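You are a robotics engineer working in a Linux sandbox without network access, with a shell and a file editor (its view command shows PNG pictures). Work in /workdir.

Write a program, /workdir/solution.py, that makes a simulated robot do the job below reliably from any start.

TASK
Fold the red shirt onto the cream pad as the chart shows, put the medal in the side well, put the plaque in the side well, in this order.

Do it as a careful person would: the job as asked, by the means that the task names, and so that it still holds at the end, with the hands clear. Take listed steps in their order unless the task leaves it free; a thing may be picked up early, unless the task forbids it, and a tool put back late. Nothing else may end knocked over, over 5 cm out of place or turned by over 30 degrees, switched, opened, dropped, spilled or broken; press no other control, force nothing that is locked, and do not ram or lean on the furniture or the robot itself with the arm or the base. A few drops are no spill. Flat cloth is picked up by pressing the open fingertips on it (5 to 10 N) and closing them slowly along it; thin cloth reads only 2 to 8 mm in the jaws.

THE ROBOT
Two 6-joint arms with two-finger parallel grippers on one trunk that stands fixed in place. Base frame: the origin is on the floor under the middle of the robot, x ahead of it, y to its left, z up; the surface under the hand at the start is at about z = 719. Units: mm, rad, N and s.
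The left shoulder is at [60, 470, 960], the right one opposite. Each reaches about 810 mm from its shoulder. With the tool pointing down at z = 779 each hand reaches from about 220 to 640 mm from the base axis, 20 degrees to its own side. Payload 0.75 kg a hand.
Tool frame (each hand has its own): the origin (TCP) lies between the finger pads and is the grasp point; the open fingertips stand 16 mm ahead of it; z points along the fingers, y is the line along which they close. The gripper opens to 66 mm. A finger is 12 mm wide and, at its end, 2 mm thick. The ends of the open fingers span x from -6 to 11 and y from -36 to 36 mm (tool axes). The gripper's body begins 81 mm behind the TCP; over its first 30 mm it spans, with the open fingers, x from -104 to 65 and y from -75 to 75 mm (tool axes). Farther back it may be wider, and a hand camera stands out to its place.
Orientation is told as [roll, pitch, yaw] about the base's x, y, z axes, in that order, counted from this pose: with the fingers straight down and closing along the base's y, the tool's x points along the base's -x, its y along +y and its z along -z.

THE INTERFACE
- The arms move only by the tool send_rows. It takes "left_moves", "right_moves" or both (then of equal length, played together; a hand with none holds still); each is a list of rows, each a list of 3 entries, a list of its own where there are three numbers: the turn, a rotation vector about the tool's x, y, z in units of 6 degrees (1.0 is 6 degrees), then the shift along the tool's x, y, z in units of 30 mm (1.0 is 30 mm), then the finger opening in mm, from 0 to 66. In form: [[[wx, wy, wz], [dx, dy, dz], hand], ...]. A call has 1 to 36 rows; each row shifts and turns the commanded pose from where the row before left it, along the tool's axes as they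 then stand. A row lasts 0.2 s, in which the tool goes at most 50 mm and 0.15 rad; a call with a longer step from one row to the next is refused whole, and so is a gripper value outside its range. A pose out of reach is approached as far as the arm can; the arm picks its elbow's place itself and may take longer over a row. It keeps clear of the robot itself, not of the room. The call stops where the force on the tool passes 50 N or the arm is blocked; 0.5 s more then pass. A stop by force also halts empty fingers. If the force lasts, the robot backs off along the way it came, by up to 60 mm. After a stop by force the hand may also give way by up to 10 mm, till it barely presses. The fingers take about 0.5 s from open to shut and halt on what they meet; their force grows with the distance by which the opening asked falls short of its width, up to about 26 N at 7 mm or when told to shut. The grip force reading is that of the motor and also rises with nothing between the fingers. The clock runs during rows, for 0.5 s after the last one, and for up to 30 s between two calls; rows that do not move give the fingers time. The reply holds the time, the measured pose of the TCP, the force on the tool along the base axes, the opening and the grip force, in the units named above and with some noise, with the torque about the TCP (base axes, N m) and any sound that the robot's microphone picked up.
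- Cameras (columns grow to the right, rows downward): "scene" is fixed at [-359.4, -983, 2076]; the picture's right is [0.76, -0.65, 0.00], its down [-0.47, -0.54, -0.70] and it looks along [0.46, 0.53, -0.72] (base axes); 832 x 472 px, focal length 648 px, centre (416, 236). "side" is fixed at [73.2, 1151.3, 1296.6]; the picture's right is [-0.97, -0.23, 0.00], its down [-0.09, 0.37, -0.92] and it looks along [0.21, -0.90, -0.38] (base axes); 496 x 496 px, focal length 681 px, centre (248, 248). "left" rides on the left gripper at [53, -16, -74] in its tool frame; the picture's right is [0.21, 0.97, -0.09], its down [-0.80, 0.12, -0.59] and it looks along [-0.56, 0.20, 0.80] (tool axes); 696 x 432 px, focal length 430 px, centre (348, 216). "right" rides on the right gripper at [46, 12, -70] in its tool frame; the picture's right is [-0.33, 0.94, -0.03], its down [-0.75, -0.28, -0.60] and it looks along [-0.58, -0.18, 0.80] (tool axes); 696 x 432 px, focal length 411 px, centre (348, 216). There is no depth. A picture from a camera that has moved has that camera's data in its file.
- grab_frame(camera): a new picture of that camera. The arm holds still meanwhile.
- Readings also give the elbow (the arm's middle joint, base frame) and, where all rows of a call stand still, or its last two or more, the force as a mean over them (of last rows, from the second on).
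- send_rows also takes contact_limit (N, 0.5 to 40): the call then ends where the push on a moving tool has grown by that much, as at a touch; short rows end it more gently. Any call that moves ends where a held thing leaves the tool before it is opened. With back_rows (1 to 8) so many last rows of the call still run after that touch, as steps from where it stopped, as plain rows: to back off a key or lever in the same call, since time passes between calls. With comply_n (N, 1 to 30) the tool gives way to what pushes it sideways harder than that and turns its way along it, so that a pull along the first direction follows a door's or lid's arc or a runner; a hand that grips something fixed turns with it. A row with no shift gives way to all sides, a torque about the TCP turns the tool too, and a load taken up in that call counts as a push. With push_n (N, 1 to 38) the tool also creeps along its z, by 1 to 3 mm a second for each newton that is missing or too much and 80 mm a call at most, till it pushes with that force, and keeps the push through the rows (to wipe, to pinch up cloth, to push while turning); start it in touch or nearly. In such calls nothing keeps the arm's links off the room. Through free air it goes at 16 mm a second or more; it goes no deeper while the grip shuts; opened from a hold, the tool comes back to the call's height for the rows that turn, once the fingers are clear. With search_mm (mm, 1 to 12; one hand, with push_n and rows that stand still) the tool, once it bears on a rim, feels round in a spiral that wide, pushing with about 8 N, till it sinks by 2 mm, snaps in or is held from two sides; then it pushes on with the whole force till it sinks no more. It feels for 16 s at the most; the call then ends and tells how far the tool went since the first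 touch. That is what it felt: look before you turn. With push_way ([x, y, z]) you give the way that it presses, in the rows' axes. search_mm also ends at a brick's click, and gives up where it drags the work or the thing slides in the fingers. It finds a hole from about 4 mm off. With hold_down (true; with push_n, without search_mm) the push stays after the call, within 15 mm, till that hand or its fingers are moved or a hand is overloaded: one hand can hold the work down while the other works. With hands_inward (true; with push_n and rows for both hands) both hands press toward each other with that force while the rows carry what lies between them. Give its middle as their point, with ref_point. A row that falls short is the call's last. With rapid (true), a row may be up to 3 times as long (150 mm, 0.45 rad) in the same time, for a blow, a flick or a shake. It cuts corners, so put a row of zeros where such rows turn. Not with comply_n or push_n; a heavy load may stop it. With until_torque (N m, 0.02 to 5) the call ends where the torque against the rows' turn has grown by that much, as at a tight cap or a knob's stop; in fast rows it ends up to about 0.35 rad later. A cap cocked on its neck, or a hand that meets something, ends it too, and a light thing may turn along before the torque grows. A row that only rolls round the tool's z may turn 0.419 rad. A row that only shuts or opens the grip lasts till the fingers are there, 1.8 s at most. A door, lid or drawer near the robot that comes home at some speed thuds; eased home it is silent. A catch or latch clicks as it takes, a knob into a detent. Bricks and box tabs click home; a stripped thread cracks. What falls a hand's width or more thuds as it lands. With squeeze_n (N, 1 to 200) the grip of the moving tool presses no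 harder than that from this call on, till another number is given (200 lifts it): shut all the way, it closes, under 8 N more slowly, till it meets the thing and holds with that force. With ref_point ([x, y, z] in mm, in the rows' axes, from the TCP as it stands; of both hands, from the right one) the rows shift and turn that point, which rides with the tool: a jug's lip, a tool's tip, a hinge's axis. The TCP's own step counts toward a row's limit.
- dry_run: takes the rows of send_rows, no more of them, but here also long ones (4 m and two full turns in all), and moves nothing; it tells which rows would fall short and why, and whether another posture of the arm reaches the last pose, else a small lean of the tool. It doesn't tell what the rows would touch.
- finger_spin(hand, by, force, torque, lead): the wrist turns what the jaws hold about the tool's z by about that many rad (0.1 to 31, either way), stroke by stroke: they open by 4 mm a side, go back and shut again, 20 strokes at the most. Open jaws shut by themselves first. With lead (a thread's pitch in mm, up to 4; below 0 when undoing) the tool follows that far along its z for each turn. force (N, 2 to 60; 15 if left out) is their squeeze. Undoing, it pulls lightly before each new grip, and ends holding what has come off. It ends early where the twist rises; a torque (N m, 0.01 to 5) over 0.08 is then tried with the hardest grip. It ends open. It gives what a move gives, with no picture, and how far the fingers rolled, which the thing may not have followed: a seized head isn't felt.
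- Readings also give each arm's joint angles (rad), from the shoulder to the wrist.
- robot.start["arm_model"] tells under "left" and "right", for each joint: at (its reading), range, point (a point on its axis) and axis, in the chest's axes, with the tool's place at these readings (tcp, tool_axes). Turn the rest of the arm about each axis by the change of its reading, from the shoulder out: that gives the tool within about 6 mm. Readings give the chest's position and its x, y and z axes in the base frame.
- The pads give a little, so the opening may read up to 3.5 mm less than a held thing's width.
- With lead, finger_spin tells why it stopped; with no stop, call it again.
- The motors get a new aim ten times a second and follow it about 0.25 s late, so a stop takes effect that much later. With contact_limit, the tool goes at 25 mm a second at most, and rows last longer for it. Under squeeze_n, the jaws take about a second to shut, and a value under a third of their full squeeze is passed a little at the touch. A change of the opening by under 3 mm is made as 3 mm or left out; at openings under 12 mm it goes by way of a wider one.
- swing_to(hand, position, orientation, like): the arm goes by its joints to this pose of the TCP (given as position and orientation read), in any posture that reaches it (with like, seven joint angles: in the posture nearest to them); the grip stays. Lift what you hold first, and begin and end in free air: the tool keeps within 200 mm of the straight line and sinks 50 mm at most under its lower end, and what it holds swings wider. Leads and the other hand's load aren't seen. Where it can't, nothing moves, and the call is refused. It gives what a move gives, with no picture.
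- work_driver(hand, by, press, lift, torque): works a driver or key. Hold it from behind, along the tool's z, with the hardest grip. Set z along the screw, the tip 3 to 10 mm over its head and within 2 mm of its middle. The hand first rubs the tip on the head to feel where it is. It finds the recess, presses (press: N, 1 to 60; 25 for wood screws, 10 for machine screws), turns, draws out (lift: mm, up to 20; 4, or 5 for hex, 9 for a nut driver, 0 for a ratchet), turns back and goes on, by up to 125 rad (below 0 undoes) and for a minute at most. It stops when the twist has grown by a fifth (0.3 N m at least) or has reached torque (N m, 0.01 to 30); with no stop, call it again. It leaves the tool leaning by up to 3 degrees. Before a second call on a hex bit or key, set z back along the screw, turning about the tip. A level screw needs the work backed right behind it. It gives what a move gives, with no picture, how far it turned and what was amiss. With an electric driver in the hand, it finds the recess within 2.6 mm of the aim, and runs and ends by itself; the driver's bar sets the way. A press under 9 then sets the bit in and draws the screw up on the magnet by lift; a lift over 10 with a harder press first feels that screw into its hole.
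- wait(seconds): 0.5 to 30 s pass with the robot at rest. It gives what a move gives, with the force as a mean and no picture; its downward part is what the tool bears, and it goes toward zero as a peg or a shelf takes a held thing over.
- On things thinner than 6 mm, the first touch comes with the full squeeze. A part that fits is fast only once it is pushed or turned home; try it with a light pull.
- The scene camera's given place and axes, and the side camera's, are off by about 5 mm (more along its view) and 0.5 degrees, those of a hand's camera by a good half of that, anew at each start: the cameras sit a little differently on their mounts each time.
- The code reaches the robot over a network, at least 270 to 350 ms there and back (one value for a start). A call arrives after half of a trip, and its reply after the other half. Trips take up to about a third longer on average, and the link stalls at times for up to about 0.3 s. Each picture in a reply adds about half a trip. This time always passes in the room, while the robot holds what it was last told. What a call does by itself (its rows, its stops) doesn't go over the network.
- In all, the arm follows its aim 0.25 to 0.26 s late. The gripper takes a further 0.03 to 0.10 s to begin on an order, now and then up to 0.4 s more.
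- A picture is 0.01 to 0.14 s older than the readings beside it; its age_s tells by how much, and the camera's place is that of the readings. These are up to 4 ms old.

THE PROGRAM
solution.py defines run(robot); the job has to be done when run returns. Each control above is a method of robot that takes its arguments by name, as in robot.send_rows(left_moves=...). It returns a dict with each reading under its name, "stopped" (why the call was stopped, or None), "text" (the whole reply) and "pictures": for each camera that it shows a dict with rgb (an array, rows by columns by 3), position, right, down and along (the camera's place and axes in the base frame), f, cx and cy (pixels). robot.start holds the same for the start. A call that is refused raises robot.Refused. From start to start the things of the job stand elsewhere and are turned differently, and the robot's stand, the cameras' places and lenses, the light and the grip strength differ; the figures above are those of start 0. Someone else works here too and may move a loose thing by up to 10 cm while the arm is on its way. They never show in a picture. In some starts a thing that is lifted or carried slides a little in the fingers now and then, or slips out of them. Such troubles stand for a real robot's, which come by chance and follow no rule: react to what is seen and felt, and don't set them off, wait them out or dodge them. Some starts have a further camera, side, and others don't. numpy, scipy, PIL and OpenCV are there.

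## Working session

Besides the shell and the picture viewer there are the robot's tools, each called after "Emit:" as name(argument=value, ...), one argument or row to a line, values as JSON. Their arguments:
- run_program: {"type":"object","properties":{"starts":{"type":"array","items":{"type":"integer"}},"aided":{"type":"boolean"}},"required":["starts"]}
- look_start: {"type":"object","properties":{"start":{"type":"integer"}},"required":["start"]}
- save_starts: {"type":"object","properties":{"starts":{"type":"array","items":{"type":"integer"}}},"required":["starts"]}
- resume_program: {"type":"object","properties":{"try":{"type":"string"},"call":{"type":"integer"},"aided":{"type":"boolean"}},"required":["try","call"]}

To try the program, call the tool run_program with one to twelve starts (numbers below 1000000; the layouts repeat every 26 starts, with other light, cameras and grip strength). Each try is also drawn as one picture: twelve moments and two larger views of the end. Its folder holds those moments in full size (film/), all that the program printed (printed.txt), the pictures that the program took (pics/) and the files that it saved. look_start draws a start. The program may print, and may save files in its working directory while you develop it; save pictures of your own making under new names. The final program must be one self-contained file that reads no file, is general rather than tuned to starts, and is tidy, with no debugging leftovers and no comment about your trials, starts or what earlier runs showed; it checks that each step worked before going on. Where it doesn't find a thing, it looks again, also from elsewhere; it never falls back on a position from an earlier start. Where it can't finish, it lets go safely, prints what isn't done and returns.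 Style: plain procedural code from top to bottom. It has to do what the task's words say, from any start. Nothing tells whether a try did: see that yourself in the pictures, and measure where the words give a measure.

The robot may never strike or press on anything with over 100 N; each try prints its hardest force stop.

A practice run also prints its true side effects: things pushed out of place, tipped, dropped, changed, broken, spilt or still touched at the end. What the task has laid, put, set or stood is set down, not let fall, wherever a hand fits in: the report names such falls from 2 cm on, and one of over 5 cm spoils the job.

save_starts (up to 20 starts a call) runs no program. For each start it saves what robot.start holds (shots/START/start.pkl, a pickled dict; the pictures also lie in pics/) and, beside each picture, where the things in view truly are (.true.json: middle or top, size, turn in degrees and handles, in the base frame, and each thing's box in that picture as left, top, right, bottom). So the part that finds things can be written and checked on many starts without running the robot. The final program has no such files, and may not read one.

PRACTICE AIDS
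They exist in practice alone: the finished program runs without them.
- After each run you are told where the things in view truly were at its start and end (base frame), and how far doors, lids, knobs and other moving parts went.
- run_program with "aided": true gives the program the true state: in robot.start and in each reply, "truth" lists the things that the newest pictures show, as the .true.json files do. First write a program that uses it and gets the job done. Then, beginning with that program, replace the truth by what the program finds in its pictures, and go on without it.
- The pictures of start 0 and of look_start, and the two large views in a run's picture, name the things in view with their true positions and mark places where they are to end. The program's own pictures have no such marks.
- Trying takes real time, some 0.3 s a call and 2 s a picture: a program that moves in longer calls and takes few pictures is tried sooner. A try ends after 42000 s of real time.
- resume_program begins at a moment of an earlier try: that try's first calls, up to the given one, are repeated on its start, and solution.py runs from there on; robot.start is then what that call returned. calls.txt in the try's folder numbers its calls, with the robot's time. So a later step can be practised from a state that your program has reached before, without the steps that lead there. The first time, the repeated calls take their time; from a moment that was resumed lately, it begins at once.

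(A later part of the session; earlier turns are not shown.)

View /workdir/tmp/m0.png

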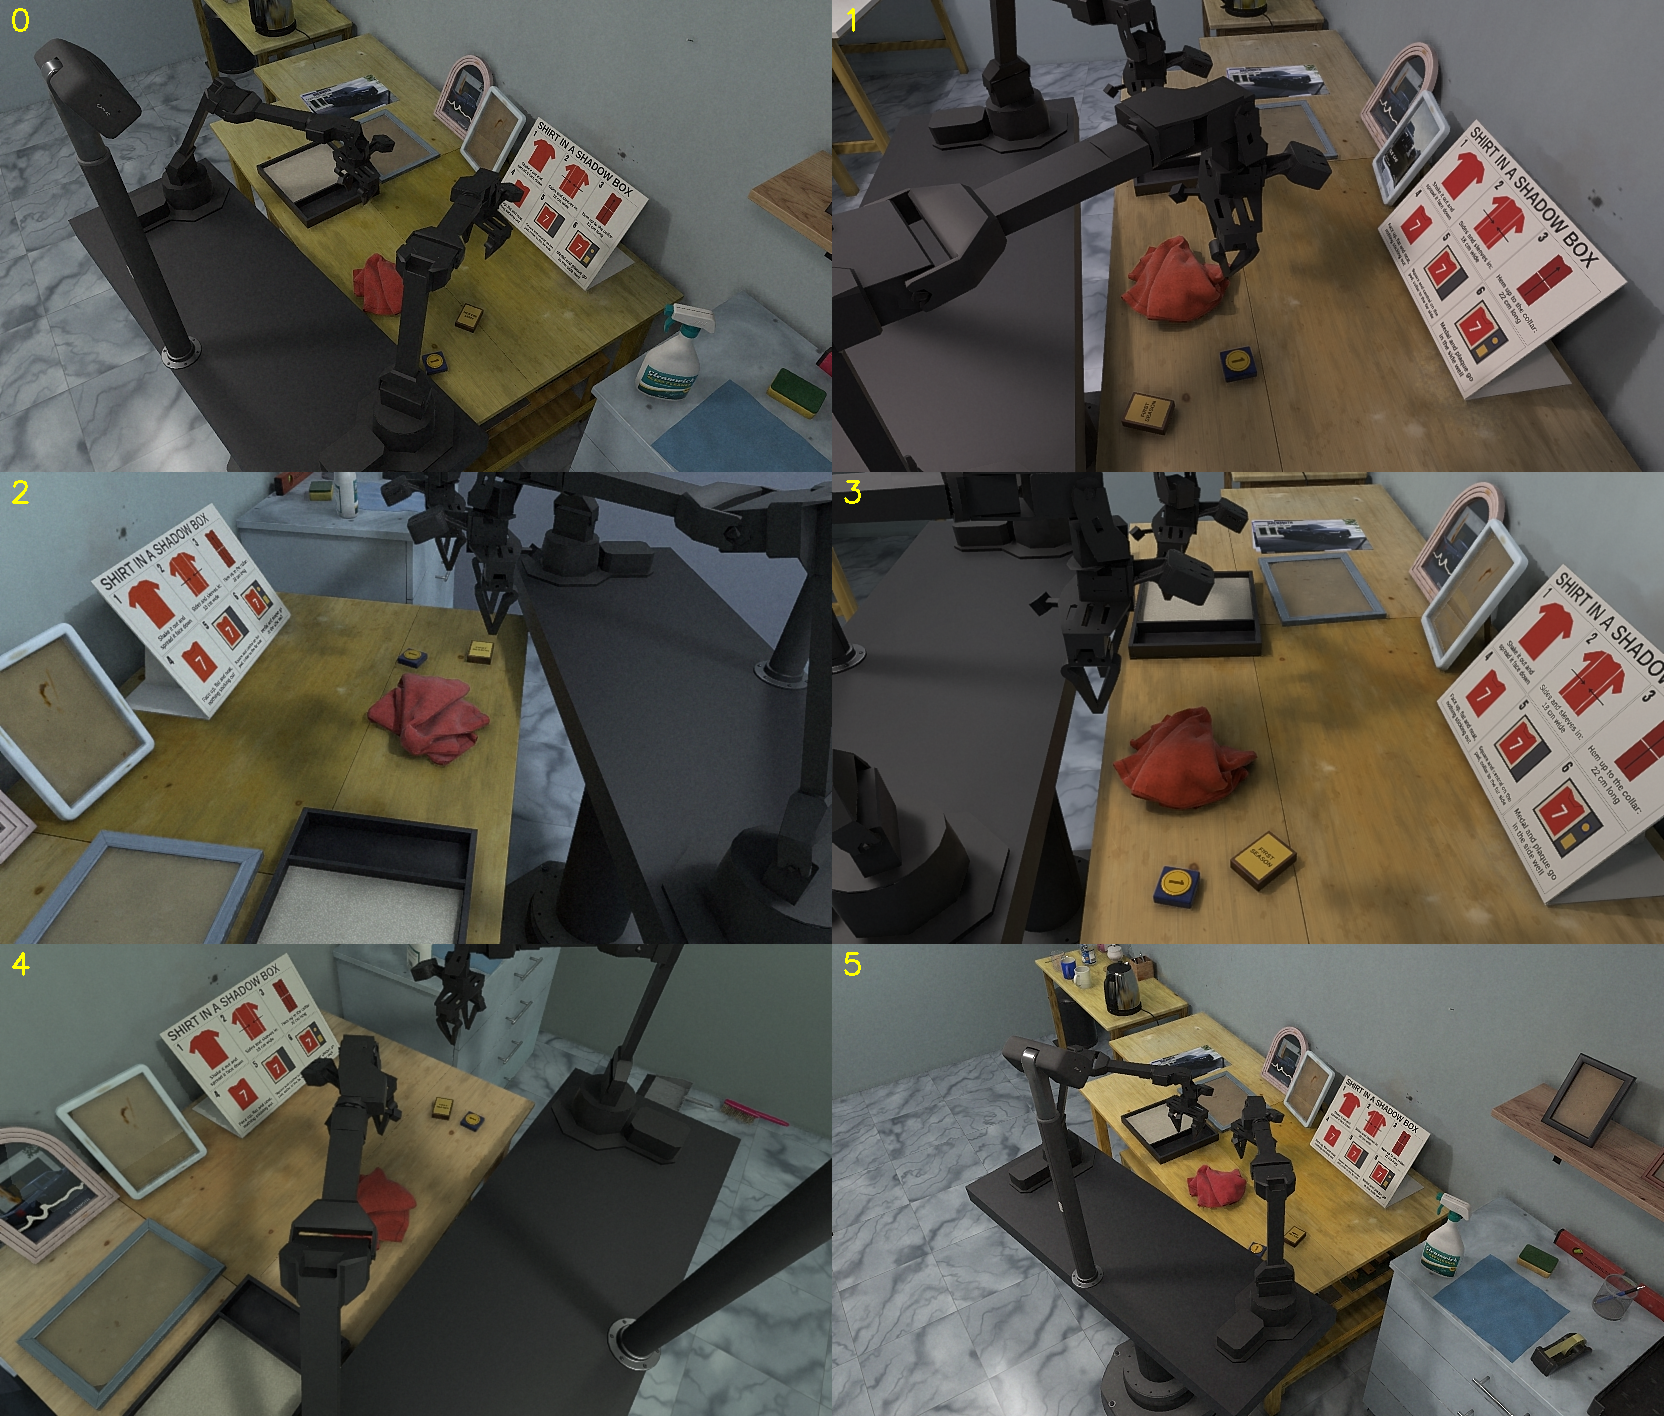

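View /workdir/tmp/m1.png

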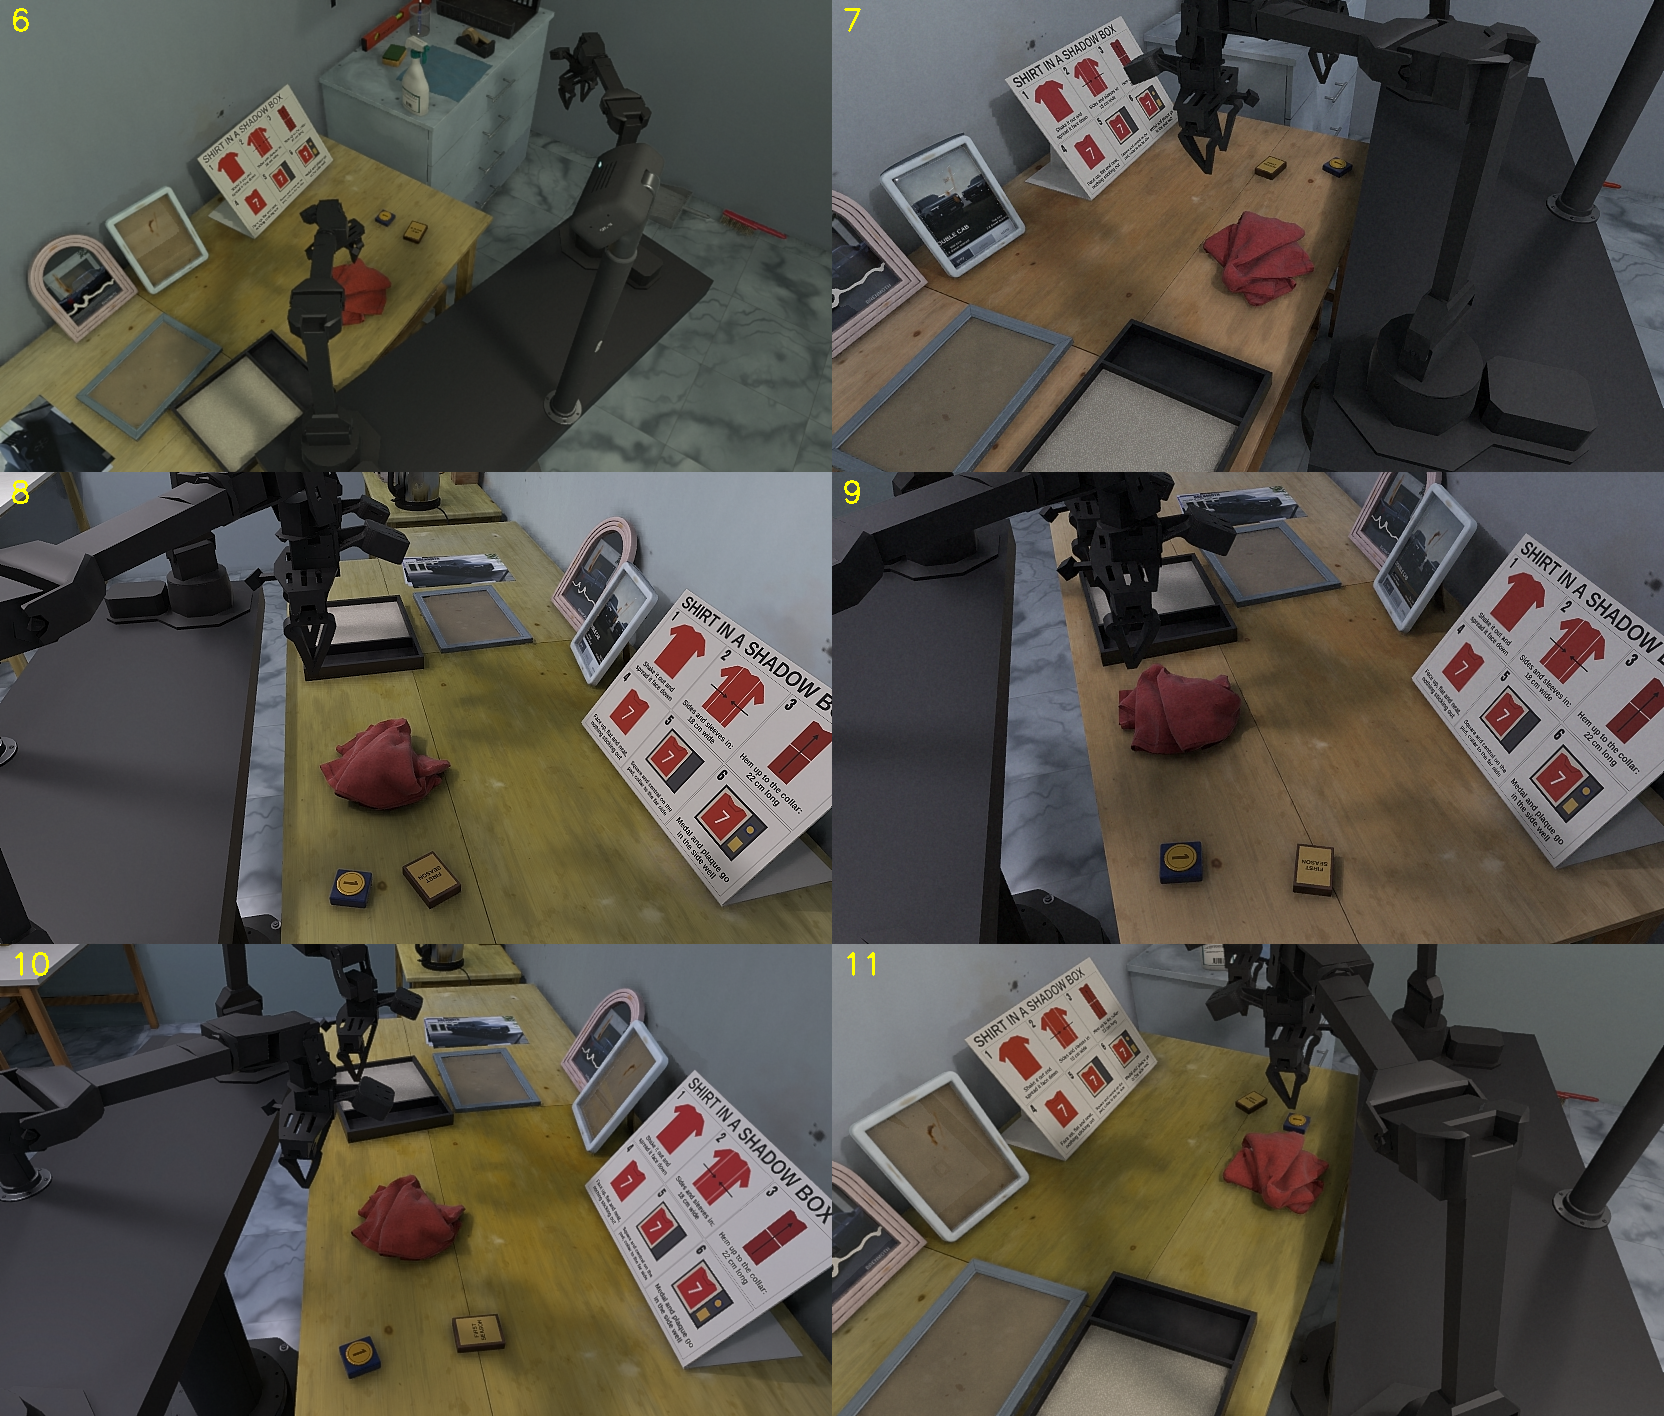

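View /workdir/tmp/m2.png

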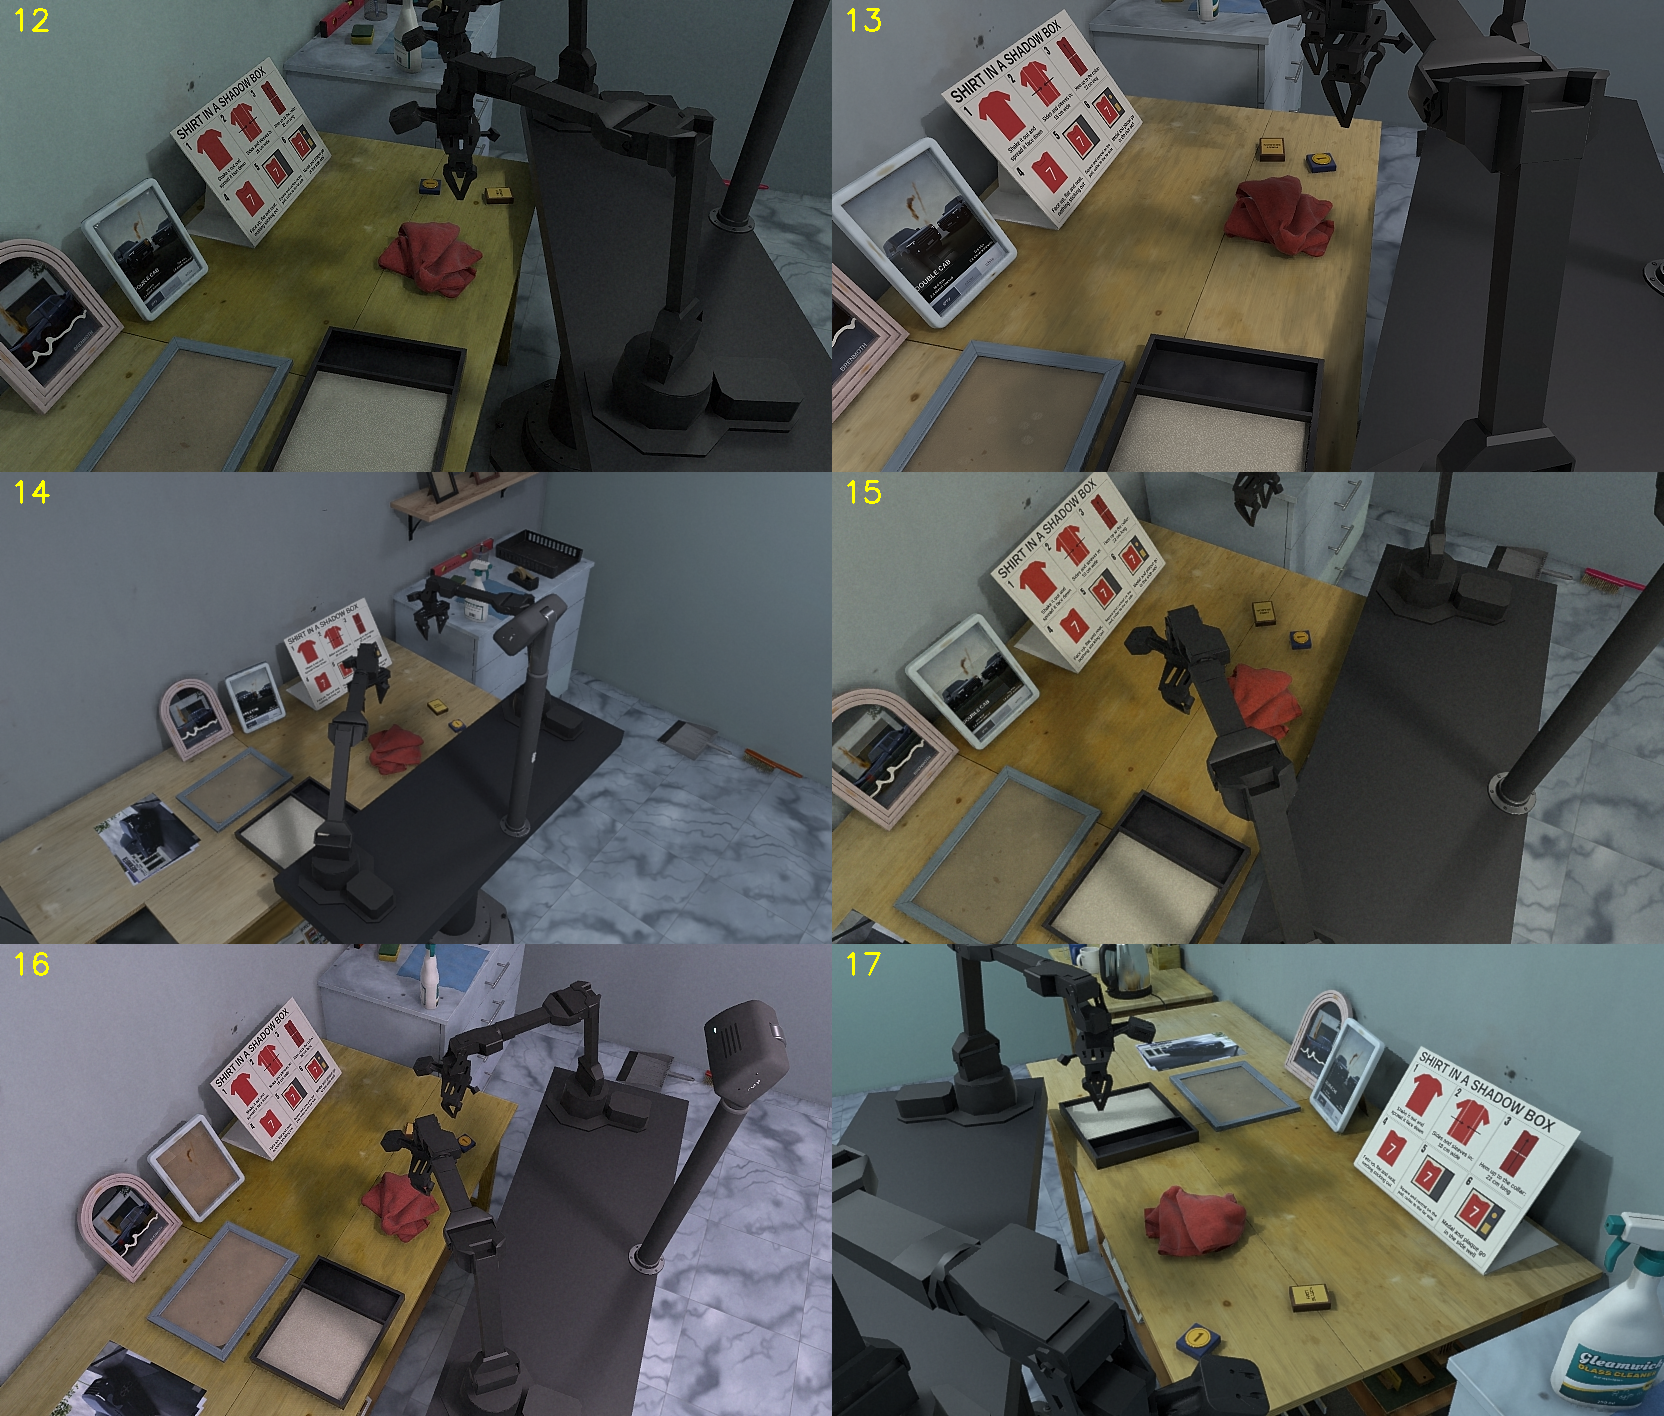

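View /workdir/tmp/m3.png

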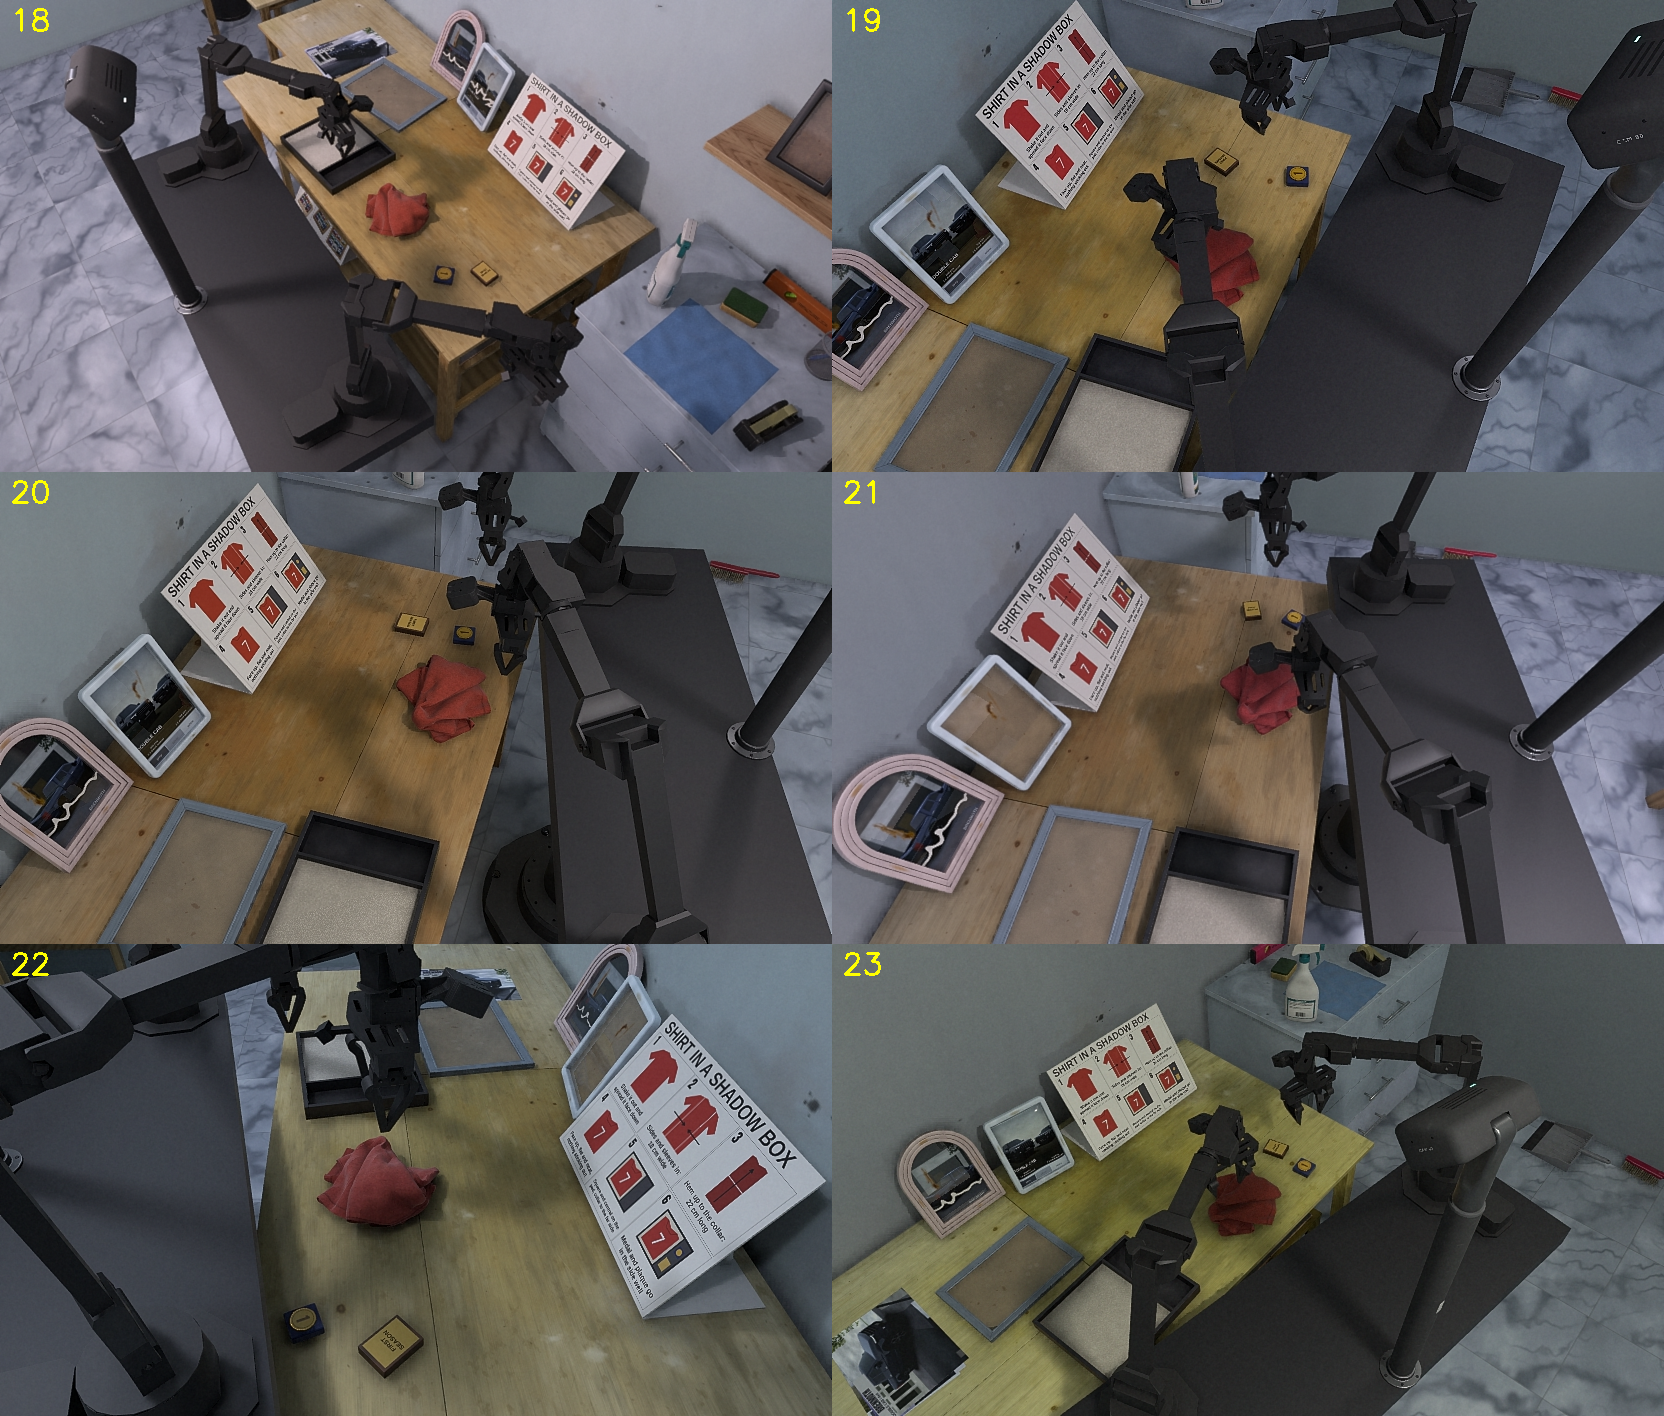

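```bash
cd /workdir; cat > tmp/a.py <<'E'
import pickle, json, numpy as np, cv2, glob
d=pickle.load(open('shots/8/start.pkl','rb'))
im=d['pictures']['scene']['rgb'][:,:,::-1]
d=pickle.load(open('shots/22/start.pkl','rb'))
im=d['pictures']['scene']['rgb'][:,:,::-1]
src=np.float32([[669,70],[826,238],[644,372],[558,188]])
M=cv2.getPerspectiveTransform(src,np.float32([[0,0],[1000,0],[1000,720],[0,720]]))
cv2.imwrite('tmp/chart.png',cv2.warpPerspective(im,M,(1000,720),flags=cv2.INTER_CUBIC))
for s in range(26):
    T={}
    for f in glob.glob(f'shots/{s}/pics/*.true.json'):
        for th in json.load(open(f))['things']: T[th['name']]=th
    sh=T['red shirt']; c=np.array(sh['centre']); oc=np.array(sh['own_corners']+[sh['neck']])-c
    w=T['side well']; yaw=np.radians(w['yaw']+90); R=np.array([[np.cos(yaw),np.sin(yaw)],[-np.sin(yaw),np.cos(yaw)]])
    o=np.array(w['top'][:2])
    f=lambda n: (R@(np.array(T[n]['centre'][:2])-o)).round() if n in T else None
    print(s,np.hypot(oc[:,0],oc[:,1]).round(),np.degrees(np.arctan2(oc[:,1],oc[:,0])).round(),'box',w['yaw']+90,'shirt',f('red shirt'),'chart',f('folding chart'),T.get('folding chart',{}).get('yaw'),T.get('folding chart',{}).get('centre'),f('medal'),f('plaque'))
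    if s in(3,6): print(T.keys(),T.get('pad'))
E
python3 tmp/a.py
```

```text
0 [ 56.   6.  70. 123.  58.] [-159.   51.  -66.  107.   34.] box -4.0 shirt [ -61. -391.] chart [ 457. -506.] -98.0 [847.0, -248.0, 852.0] [-121. -647.] [  35. -593.]
1 [ 56.   6.  70. 123.  57.] [-160.   51.  -68.  106.   31.] box -2.0 shirt [ -60. -361.] chart None None None [  19. -562.] [-138. -621.]
2 [ 56.   6.  70. 122.  58.] [-172.   39.  -79.   95.   21.] box -11.0 shirt [ -16. -325.] chart None None None [  50. -528.] [ -94. -576.]
3 [ 56.   7.  69. 123.  58.] [-168.   45.  -75.   99.   26.] box -2.0 shirt [ -11. -365.] chart None None None [ -16. -590.] [  98. -554.]
dict_keys(['red shirt', 'medal', 'side well', 'plaque', 'shadow box', 'pad']) {'name': 'pad', 'centre': [391.0, 321.0, 741.0], 'corners': [[514.0, 423.0, 738.0], [275.0, 432.0, 738.0], [268.0, 220.0, 738.0], [507.0, 211.0, 738.0]], 'top_z': 745.0, 'box': [514, 0, 696, 277]}
4 [ 55.   7.  70. 124.  59.] [-176.   34.  -83.   90.   17.] box 4.0 shirt [  15. -322.] chart None None None [ -56. -696.] [  36. -693.]
5 [ 56.   7.  70. 123.  58.] [-162.   45.  -69.  104.   30.] box -13.0 shirt [ -27. -289.] chart None None None [ -90. -602.] [  46. -624.]
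6 [ 55.   8.  71. 123.  58.] [-158.   50.  -65.  108.   35.] box 5.0 shirt [  71. -300.] chart None None None [ 212. -567.] [ 102. -589.]
dict_keys(['red shirt', 'medal', 'side well', 'plaque', 'shadow box', 'pad']) {'name': 'pad', 'centre': [336.0, 563.0, 740.0], 'corners': [[446.0, 678.0, 736.0], [208.0, 659.0, 736.0], [225.0, 447.0, 736.0], [463.0, 467.0, 736.0]], 'top_z': 743.0, 'box': [587, 51, 696, 219]}
7 [ 56.   7.  70. 123.  58.] [-169.   45.  -76.   97.   23.] box -9.0 shirt [   4. -302.] chart None None None [ -44. -674.] [ 103. -604.]
8 [ 55.   7.  71. 123.  58.] [-176.   34.  -83.   90.   16.] box 1.0 shirt [  -2. -371.] chart None None None [ -82. -604.] [  31. -609.]
9 [ 56.   7.  70. 123.  57.] [-130.   82.  -37.  136.   63.] box 4.0 shirt [ -20. -232.] chart None None None [ -94. -520.] [  68. -583.]
10 [ 56.   7.  70. 123.  57.] [-147.   63.  -55.  119.   45.] box 20.0 shirt [ -70. -354.] chart None None None [-223. -604.] [ -37. -616.]
11 [ 55.   8.  70. 123.  58.] [-147.   67.  -53.  119.   46.] box -7.0 shirt [ -61. -398.] chart None None None [ -63. -566.] [  64. -611.]
12 [ 56.   8.  71. 123.  58.] [-157.   50.  -63.  109.   36.] box -10.0 shirt [  -8. -312.] chart None None None [  53. -592.] [-122. -589.]
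13 [ 55.   8.  70. 124.  59.] [-125.   83.  -32.  140.   67.] box 9.0 shirt [ -16. -386.] chart None None None [ -79. -594.] [  35. -627.]
14 [ 55.   7.  71. 123.  58.] [-158.   45.  -65.  108.   34.] box 3.0 shirt [   3. -348.] chart None None None [ -92. -596.] [  32. -637.]
15 [ 56.   6.  70. 122.  57.] [-157.   51.  -64.  109.   35.] box -9.0 shirt [  38. -363.] chart None None None [  33. -590.] [ 155. -622.]
16 [ 55.   7.  70. 123.  57.] [-152.   56.  -58.  114.   40.] box -5.0 shirt [  14. -307.] chart None None None [ -60. -596.] [  94. -574.]
17 [ 56.   7.  70. 123.  58.] [-126.   82.  -33.  140.   67.] box 17.0 shirt [ -17. -360.] chart None None None [-151. -638.] [  62. -641.]
18 [ 56.   7.  70. 123.  58.] [-159.   56.  -66.  107.   34.] box 8.0 shirt [ -13. -250.] chart None None None [ -57. -517.] [  38. -588.]
19 [ 56.   7.  69. 123.  58.] [-156.   56.  -62.  111.   39.] box 11.0 shirt [ -46. -291.] chart None None None [-168. -596.] [  28. -585.]
20 [ 56.   7.  70. 123.  58.] [178.  27. -90.  83.   9.] box -11.0 shirt [ -49. -416.] chart None None None [ -50. -622.] [  84. -625.]
21 [ 56.   7.  70. 123.  57.] [179.  34. -88.  86.  12.] box -10.0 shirt [  18. -442.] chart None None None [ -25. -709.] [ 103. -721.]
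22 [ 56.   7.  69. 123.  59.] [-165.   45.  -72.  101.   27.] box -5.0 shirt [ -14. -291.] chart None None None [-164. -543.] [ -48. -604.]
23 [ 56.   7.  70. 123.  57.] [-158.   56.  -66.  108.   35.] box 13.0 shirt [ -46. -338.] chart None None None [-115. -545.] [  -5. -557.]
24 [ 56.   7.  70. 123.  58.] [-156.   56.  -63.  111.   37.] box -3.0 shirt [ -31. -264.] chart None None None [-144. -557.] [   7. -584.]
25 [ 55.   7.  70. 123.  58.] [-151.   56.  -57.  115.   42.] box -18.0 shirt [  29. -338.] chart None None None [  78. -584.] [ 153. -565.]
```

View /workdir/tmp/chart.png

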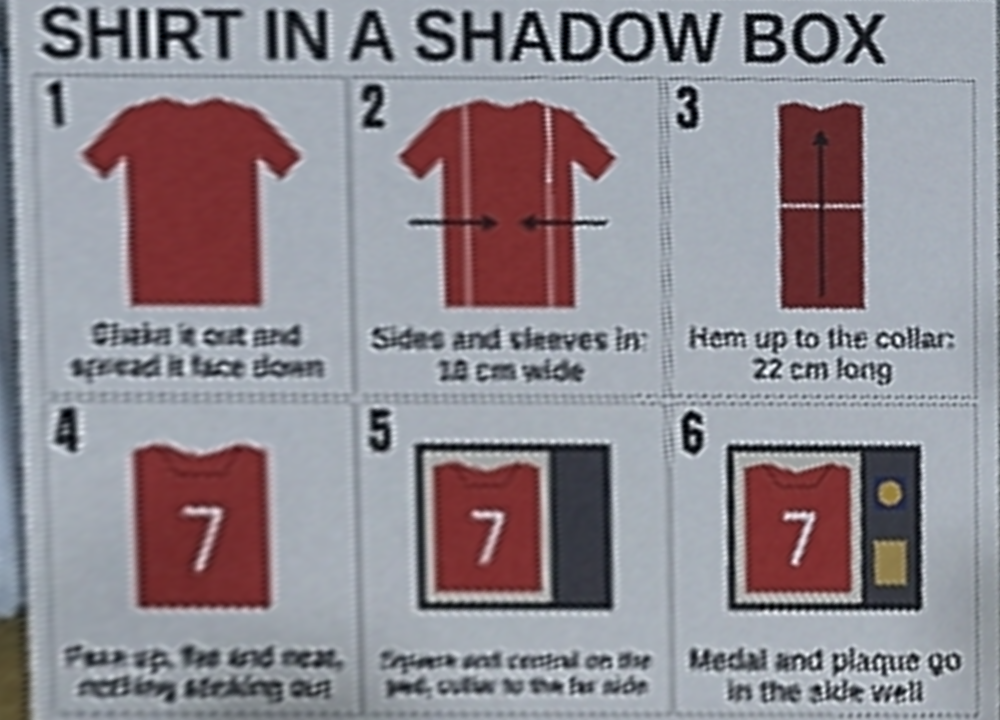

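```bash
cd /workdir; mkdir -p dev; cat > dev/lib0.py <<'E'
import pickle, time
import numpy as np, cv2
from scipy.spatial.transform import Rotation as Rot
DOWN = np.diag([-1.0, 1.0, -1.0])
S = {}
LOG = []
def rot(v): return Rot.from_rotvec(v).as_matrix()
def rvec(R): return Rot.from_matrix(R).as_rotvec()
def pose_of(r, h):
    return np.array(r[h + '_position'], float), Rot.from_euler('xyz', r[h + '_orientation']).as_matrix() @ DOWN
def init(robot):
    S['robot'] = robot; S['last'] = robot.start
    S['cmd'] = {h: pose_of(robot.start, h) for h in ('left', 'right')}
def note(r, tag=''):
    if 'left_position' in r: S['last'] = r
    LOG.append((tag, {k: v for k, v in r.items()}, {h: (c[0].copy(), c[1].copy()) for h, c in S['cmd'].items()}))
    return r
def dump():
    pickle.dump(LOG, open('log.pkl', 'wb'))
def show(h, tag=''):
    r = S['last']; p, R = pose_of(r, h); c = S['cmd'][h]
    print(tag, 't', r['t'], h, p, 'err', (p - c[0]).round(1), 'rerr', np.degrees(rvec(R @ c[1].T)).round(1), 'F', r[h + '_force'], 'w', r[h + '_gripper_width'], r[h + '_grip_force'], r['stopped'])
def move(goals, n=None, speed=35., hold=0, **kw):
    """goals: hand -> (p, R, grip)"""
    if n is None:
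        n = 1
        for h, (p, R, g) in goals.items():
            p0, R0 = S['cmd'][h]
            n = max(n, int(np.ceil(np.linalg.norm(np.array(p) - p0) / speed)), int(np.ceil(np.linalg.norm(rvec(R0.T @ R)) / 0.13)))
    args = {}
    for h, (p, R, g) in goals.items():
        p0, R0 = S['cmd'][h]; w = rvec(R0.T @ R) / n; d = (np.array(p) - p0) / n
        rows = [[list(w / np.radians(6)), list((R0 @ rot(w * i)).T @ d / 30), float(g)] for i in range(n)]
        args[h + '_moves'] = rows + [[[0, 0, 0], [0, 0, 0], float(g)]] * hold
        S['cmd'][h] = (np.array(p, float), R)
    return note(S['robot'].send_rows(**args, **kw), 'move')
def grab(c):
    return note(S['robot'].grab_frame(camera=c), 'grab')
def ori(yaw=0., tilt=0., toward=0.):
    ax = np.array([np.sin(toward), -np.cos(toward), 0])
    return rot(ax * tilt) @ rot([0, 0, yaw]) @ DOWN
def truth(r, name):
    for t in r.get('truth', []):
        if t['name'] == name: return t
E
cat > dev/e1.py <<'E'
def run(robot):
    init(robot)
    print(dir(robot)); print(robot.start['truth'])
    t0=time.time()
    r=move({'left':([300,150,1000],ori(0),66),'right':([350,-350,1000],ori(0),66)})
    print(r['text']); print(r.keys(), r['pictures'].keys(), time.time()-t0)
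    show('left'); show('right')
    for i in range(2):
        r=move({'left':([300,150,1000],ori(0),66)}); show('left')
    r=move({'left':([350,150,900],ori(0),66)}); show('left')
    r=move({'left':([300,150,1000],ori(0),66)}); show('left')
    r=move({'left':([500,200,850],ori(0),66)}); show('left')
    r=move({'left':([300,150,1000],ori(0),66)}); show('left')
    print(time.time()-t0)
    r=grab('scene'); print(r['text'], r.keys(), time.time()-t0)
    r=note(robot.wait(seconds=2)); print(r['text'], time.time()-t0)
    r=robot.dry_run(left_moves=[[[0,0,0],[-20,0,0],66]]); print(r)
    dump()
E
cat dev/lib0.py dev/e1.py > solution.py
```

```text
(no output)
```

Emit:
run_program(
  starts=[8],
  aided=true,
)

```text
start 8: the program ran to its end; ended at 16 s after 10 calls; force stops 0; side effects: none; picture: runs/003_start8/film.png
truly, at the start (base frame, mm): red shirt middle [399.0, -20.0, 746.0], its own corners (two of the hem, then the upper outer ends) [[344.0, -24.0, 727.0], [405.0, -16.0, 726.0], [408.0, -90.0, 726.0], [400.0, 103.0, 726.0]], the middle of its top edge [455.0, -4.0, 726.0], 22% lying open; medal middle [324.0, -254.0, 735.0], turned -107.0 degrees; side well top [395.0, 351.0, 730.0], turned -89.0 degrees; plaque middle [437.0, -257.0, 733.0], turned -157.0 degrees; shadow box middle [392.0, 461.0, 740.0], turned -89.0 degrees
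truly, at the end (base frame, mm): red shirt middle [399.0, -20.0, 746.0], its own corners (two of the hem, then the upper outer ends) [[344.0, -24.0, 727.0], [405.0, -16.0, 726.0], [408.0, -90.0, 726.0], [400.0, 103.0, 726.0]], the middle of its top edge [455.0, -4.0, 726.0], 22% lying open; medal middle [324.0, -254.0, 735.0], turned -107.0 degrees; side well top [395.0, 351.0, 730.0], turned -89.0 degrees; plaque middle [437.0, -257.0, 733.0], turned -157.0 degrees; shadow box middle [392.0, 461.0, 740.0], turned -89.0 degrees; pad middle [391.0, 504.0, 738.0]
 0.5, -1.6] w 65.9 0.0 None
 t 9.9 left [496.8 199.4 851.2] err [-3.2 -0.6  1.2] rerr [-0.1  0.5  0.2] F [-3.5, 2.4, 0.4] w 65.9 0.1 None
 t 12.4 left [302.8 148.5 996.6] err [ 2.8 -1.5 -3.4] rerr [-0.   0.2  0.1] F [1.8, -2.1, 0.3] w 65.9 0.1 None
6.437280893325806
taken dict_keys(['stopped', 'text', 'taken', 'truth', 'pictures']) 7.113234996795654
t: 15.8
left_position: [302.7, 148.9, 996.6]
left_orientation: [0.002, 0.003, 0.002]
left_force: [1.8, -2.6, 0.2]
left_mean force: [2.26, -2.44, 0.26]
left_torque: [-0.08, -0.02, -0.07]
left_gripper_width: 65.9
left_grip_force: 0.0
left_joint angles: [0.922, 0.164, 0.0, 1.574, 0.002, 1.408, 0.923]
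left_elbow: [124.9, 384.0, 1245.9]
right_position: [349.4, -347.8, 997.8]
right_orientation: [0.009, 0.011, 0.002]
right_force: [2.6, 1.3, 1.5]
right_mean force: [2.32, 1.34, 0.48]
right_torque: [-0.01, 0.01, -0.05]
right_gripper_width: 65.9
right_grip_force: 0.0
right_joint angles: [0.393, -0.119, 0.0, 1.916, 0.012, 1.353, 0.387]
right_elbow: [82.0, -461.1, 1265.0]
chest position: [-0.2, -0.1, 960.0]
chest axes: [[1.0, 0.0, 0.0], [0.0, 1.0, 0.0], [0.0, 0.0, 1.0]] 8.55386734008789
{'stopped': None, 'text': 'left hand would fall short: row 1 (row 1: the arm is stretched; short by 385.0 mm and 0.0 rad; no clear posture reaches the last pose from here)', 'left hand would fall short': 'row 1 (row 1: the arm is stretched; short by 385.0 mm and 0.0 rad; no clear posture reaches the last pose from here)', 'truth': [{'name': 'red shirt', 'centre': [399.0, -20.0, 746.0], 'corners': [[510.0, -30.0, 735.0], [390.0, 108.0, 730.0], [290.0, 3.0, 739.0], [368.0, -110.0, 741.0]], 'top_z': 789.0, 'own_corners': [[344.0, -24.0, 727.0], [405.0, -16.0, 726.0], [408.0, -90.0, 726.0], [400.0, 103.0, 726.0]], 'lies_open': 0.22, 'neck': [455.0, -4.0, 726.0]}, {'name': 'medal', 'centre': [324.0, -254.0, 735.0], 'size': [51.0, 51.0, 21.0], 'yaw': -107.0, 'tilt': 0, 'foot_top_z': [725.0, 745.0]}, {'name': 'side well', 'top': [395.0, 351.0, 730.0], 'size': [76.0, 238.0], 'yaw': -89.0}, {'name': 'plaque', 'centre': [437.0, -257.0, 733.0], 'size': [53.0, 72.0, 17.0], 'yaw': -157.0, 'tilt': 0, 'foot_top_z': [725.0, 742.0]}, {'name': 'shadow box', 'centre': [392.0, 461.0, 740.0], 'size': [319.0, 260.0, 32.0], 'yaw': -89.0, 'tilt': 0, 'foot_top_z': [724.0, 756.0]}, {'name': 'pad', 'centre': [391.0, 504.0, 738.0], 'corners': [[514.0, 401.0, 735.0], [508.0, 613.0, 735.0], [269.0, 607.0, 735.0], [274.0, 395.0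, 735.0]], 'top_z': 742.0}], 'pictures': {}}
```

```bash
cd /workdir; ls -R runs | head -50; cat runs/003_start8/printed.txt | cut -c1-400 | head -40; cat runs/003_start8/calls.txt | cut -c1-200; df -h . | tail -1
```

```text
runs:
003_start8

runs/003_start8:
calls.txt
film
film.png
log.pkl
pics
printed.txt
solution.py

runs/003_start8/film:
00_0s.png
01_0s.png
02_6s.png
03_6s.png
04_6s.png
05_12s.png
06_12s.png
07_13s.png
08_13s.png
09_13s.png
10_16s.png
11_16s.png

runs/003_start8/pics:
000_left.json
000_left.png
000_right.json
000_right.png
000_scene.json
000_scene.png
000_side.json
000_side.png
010_scene.json
010_scene.png
['Refused', '__class__', '__copy__', '__deepcopy__', '__delattr__', '__dict__', '__dir__', '__doc__', '__eq__', '__firstlineno__', '__format__', '__ge__', '__getattr__', '__getattribute__', '__getstate__', '__gt__', '__hash__', '__init__', '__init_subclass__', '__le__', '__lt__', '__module__', '__ne__', '__new__', '__reduce__', '__reduce_ex__', '__repr__', '__setattr__', '__sizeof__', '__static_at
[{'name': 'red shirt', 'centre': [399.0, -20.0, 746.0], 'corners': [[510.0, -30.0, 735.0], [390.0, 108.0, 730.0], [290.0, 3.0, 739.0], [368.0, -110.0, 741.0]], 'top_z': 789.0, 'own_corners': [[344.0, -24.0, 727.0], [405.0, -16.0, 726.0], [408.0, -90.0, 726.0], [400.0, 103.0, 726.0]], 'lies_open': 0.22, 'neck': [455.0, -4.0, 726.0]}, {'name': 'medal', 'centre': [324.0, -254.0, 735.0], 'size': [51.0
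t: 1.9
left_position: [303.7, 150.2, 996.8]
left_orientation: [0.011, 0.007, 0.003]
left_force: [2.3, -2.4, 1.1]
left_torque: [0.04, -0.01, -0.06]
left_gripper_width: 65.9
left_grip_force: 0.1
left_joint angles: [0.92, 0.166, 0.0, 1.569, 0.0, 1.419, 0.923]
left_elbow: [126.0, 383.9, 1245.9]
right_position: [349.7, -347.9, 998.1]
right_orientation: [0.007, 0.011, 0.0]
right_force: [3.1, 1.6, 0.0]
right_torque: [-0.04, 0.0, -0.02]
right_gripper_width: 65.9
right_grip_force: 0.2
right_joint angles: [0.393, -0.119, 0.0, 1.915, 0.01, 1.354, 0.389]
right_elbow: [82.0, -461.1, 1265.0]
left joints allow a turn about the tool's z of: [3.84, -2.094]
right joints allow a turn about the tool's z of: [2.618, -3.316]
chest position: [-0.2, -0.1, 960.0]
chest axes: [[1.0, 0.0, 0.0], [0.0, 1.0, 0.0], [0.0, 0.0, 1.0]]
dict_keys(['stopped', 'text', 't', 'left_position', 'left_orientation', 'left_force', 'left_torque', 'left_gripper_width', 'left_grip_force', 'left_joint angles', 'left_elbow', 'right_position', 'right_orientation', 'right_force', 'right_torque', 'right_gripper_width', 'right_grip_force', 'right_joint angles', 'right_elbow', "left joints allow a turn about the tool's z of", "right joints allow a t
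 t 1.9 left [303.7 150.2 996.8] err [ 3.7  0.2 -3.2] rerr [0.6 0.4 0.2] F [2.3, -2.4, 1.1] w 65.9 0.1 None
 t 1.9 right [ 349.7 -347.9  998.1] err [-0.3  2.1 -1.9] rerr [ 0.4  0.6 -0. ] F [3.1, 1.6, 0.0] w 65.9 0.2 None
 t 3.0 left [303.6 150.3 996.8] err [ 3.6  0.3 -3.2] rerr [0.6 0.4 0.2] F [2.0, -2.8, 0.8] w 65.9 0.0 None
 t 4.0 left [303.6 150.3 996.8] err [ 3.6  0.3 -3.2] rerr [0.6 0.4 0.2] F [1.9, -2.4, 0.1] w 65.9 0.1 None
 t 5.7 left [351.  148.5 905.1] err [ 1.  -1.5  5.1] rerr [-0.3 -0.4  0.1] F [-0.3, -0.2, 0.9] w 65.9 0.1 None
 t 7.5 left [301.6 153.9 992. ] err [ 1.6  3.9 -8. ] rerr [0.8 0.6 0.1] F [0.5, 0.5, -1.6] w 65.9 0.0 None
 t 9.9 left [496.8 199.4 851.2] err [-3.2 -0.6  1.2] rerr [-0.1  0.5  0.2] F [-3.5, 2.4, 0.4] w 65.9 0.1 None
 t 12.4 left [302.8 148.5 996.6] err [ 2.8 -1.5 -3.4] rerr [-0.   0.2  0.1] F [1.8, -2.1, 0.3] w 65.9 0.1 None
6.437280893325806
taken dict_keys(['stopped', 'text', 'taken', 'truth', 'pictures']) 7.113234996795654
t: 15.8
left_position: [302.7, 148.9, 996.6]
left_orientation: [0.002, 0.003, 0.002]
left_force: [1.8, -2.6, 0.2]
left_mean force: [2.26, -2.44, 0.26]
left_torque: [-0.08, -0.02, -0.07]
1 1.9 s send_rows
2 3.0 s send_rows
3 4.0 s send_rows
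4 5.7 s send_rows
5 7.5 s send_rows
6 9.9 s send_rows
7 12.4 s send_rows
8 12.8 s grab_frame
9 15.8 s wait
10 16.2 s dry_run
/dev/vda        252G  1.5G   80G   2% /
```

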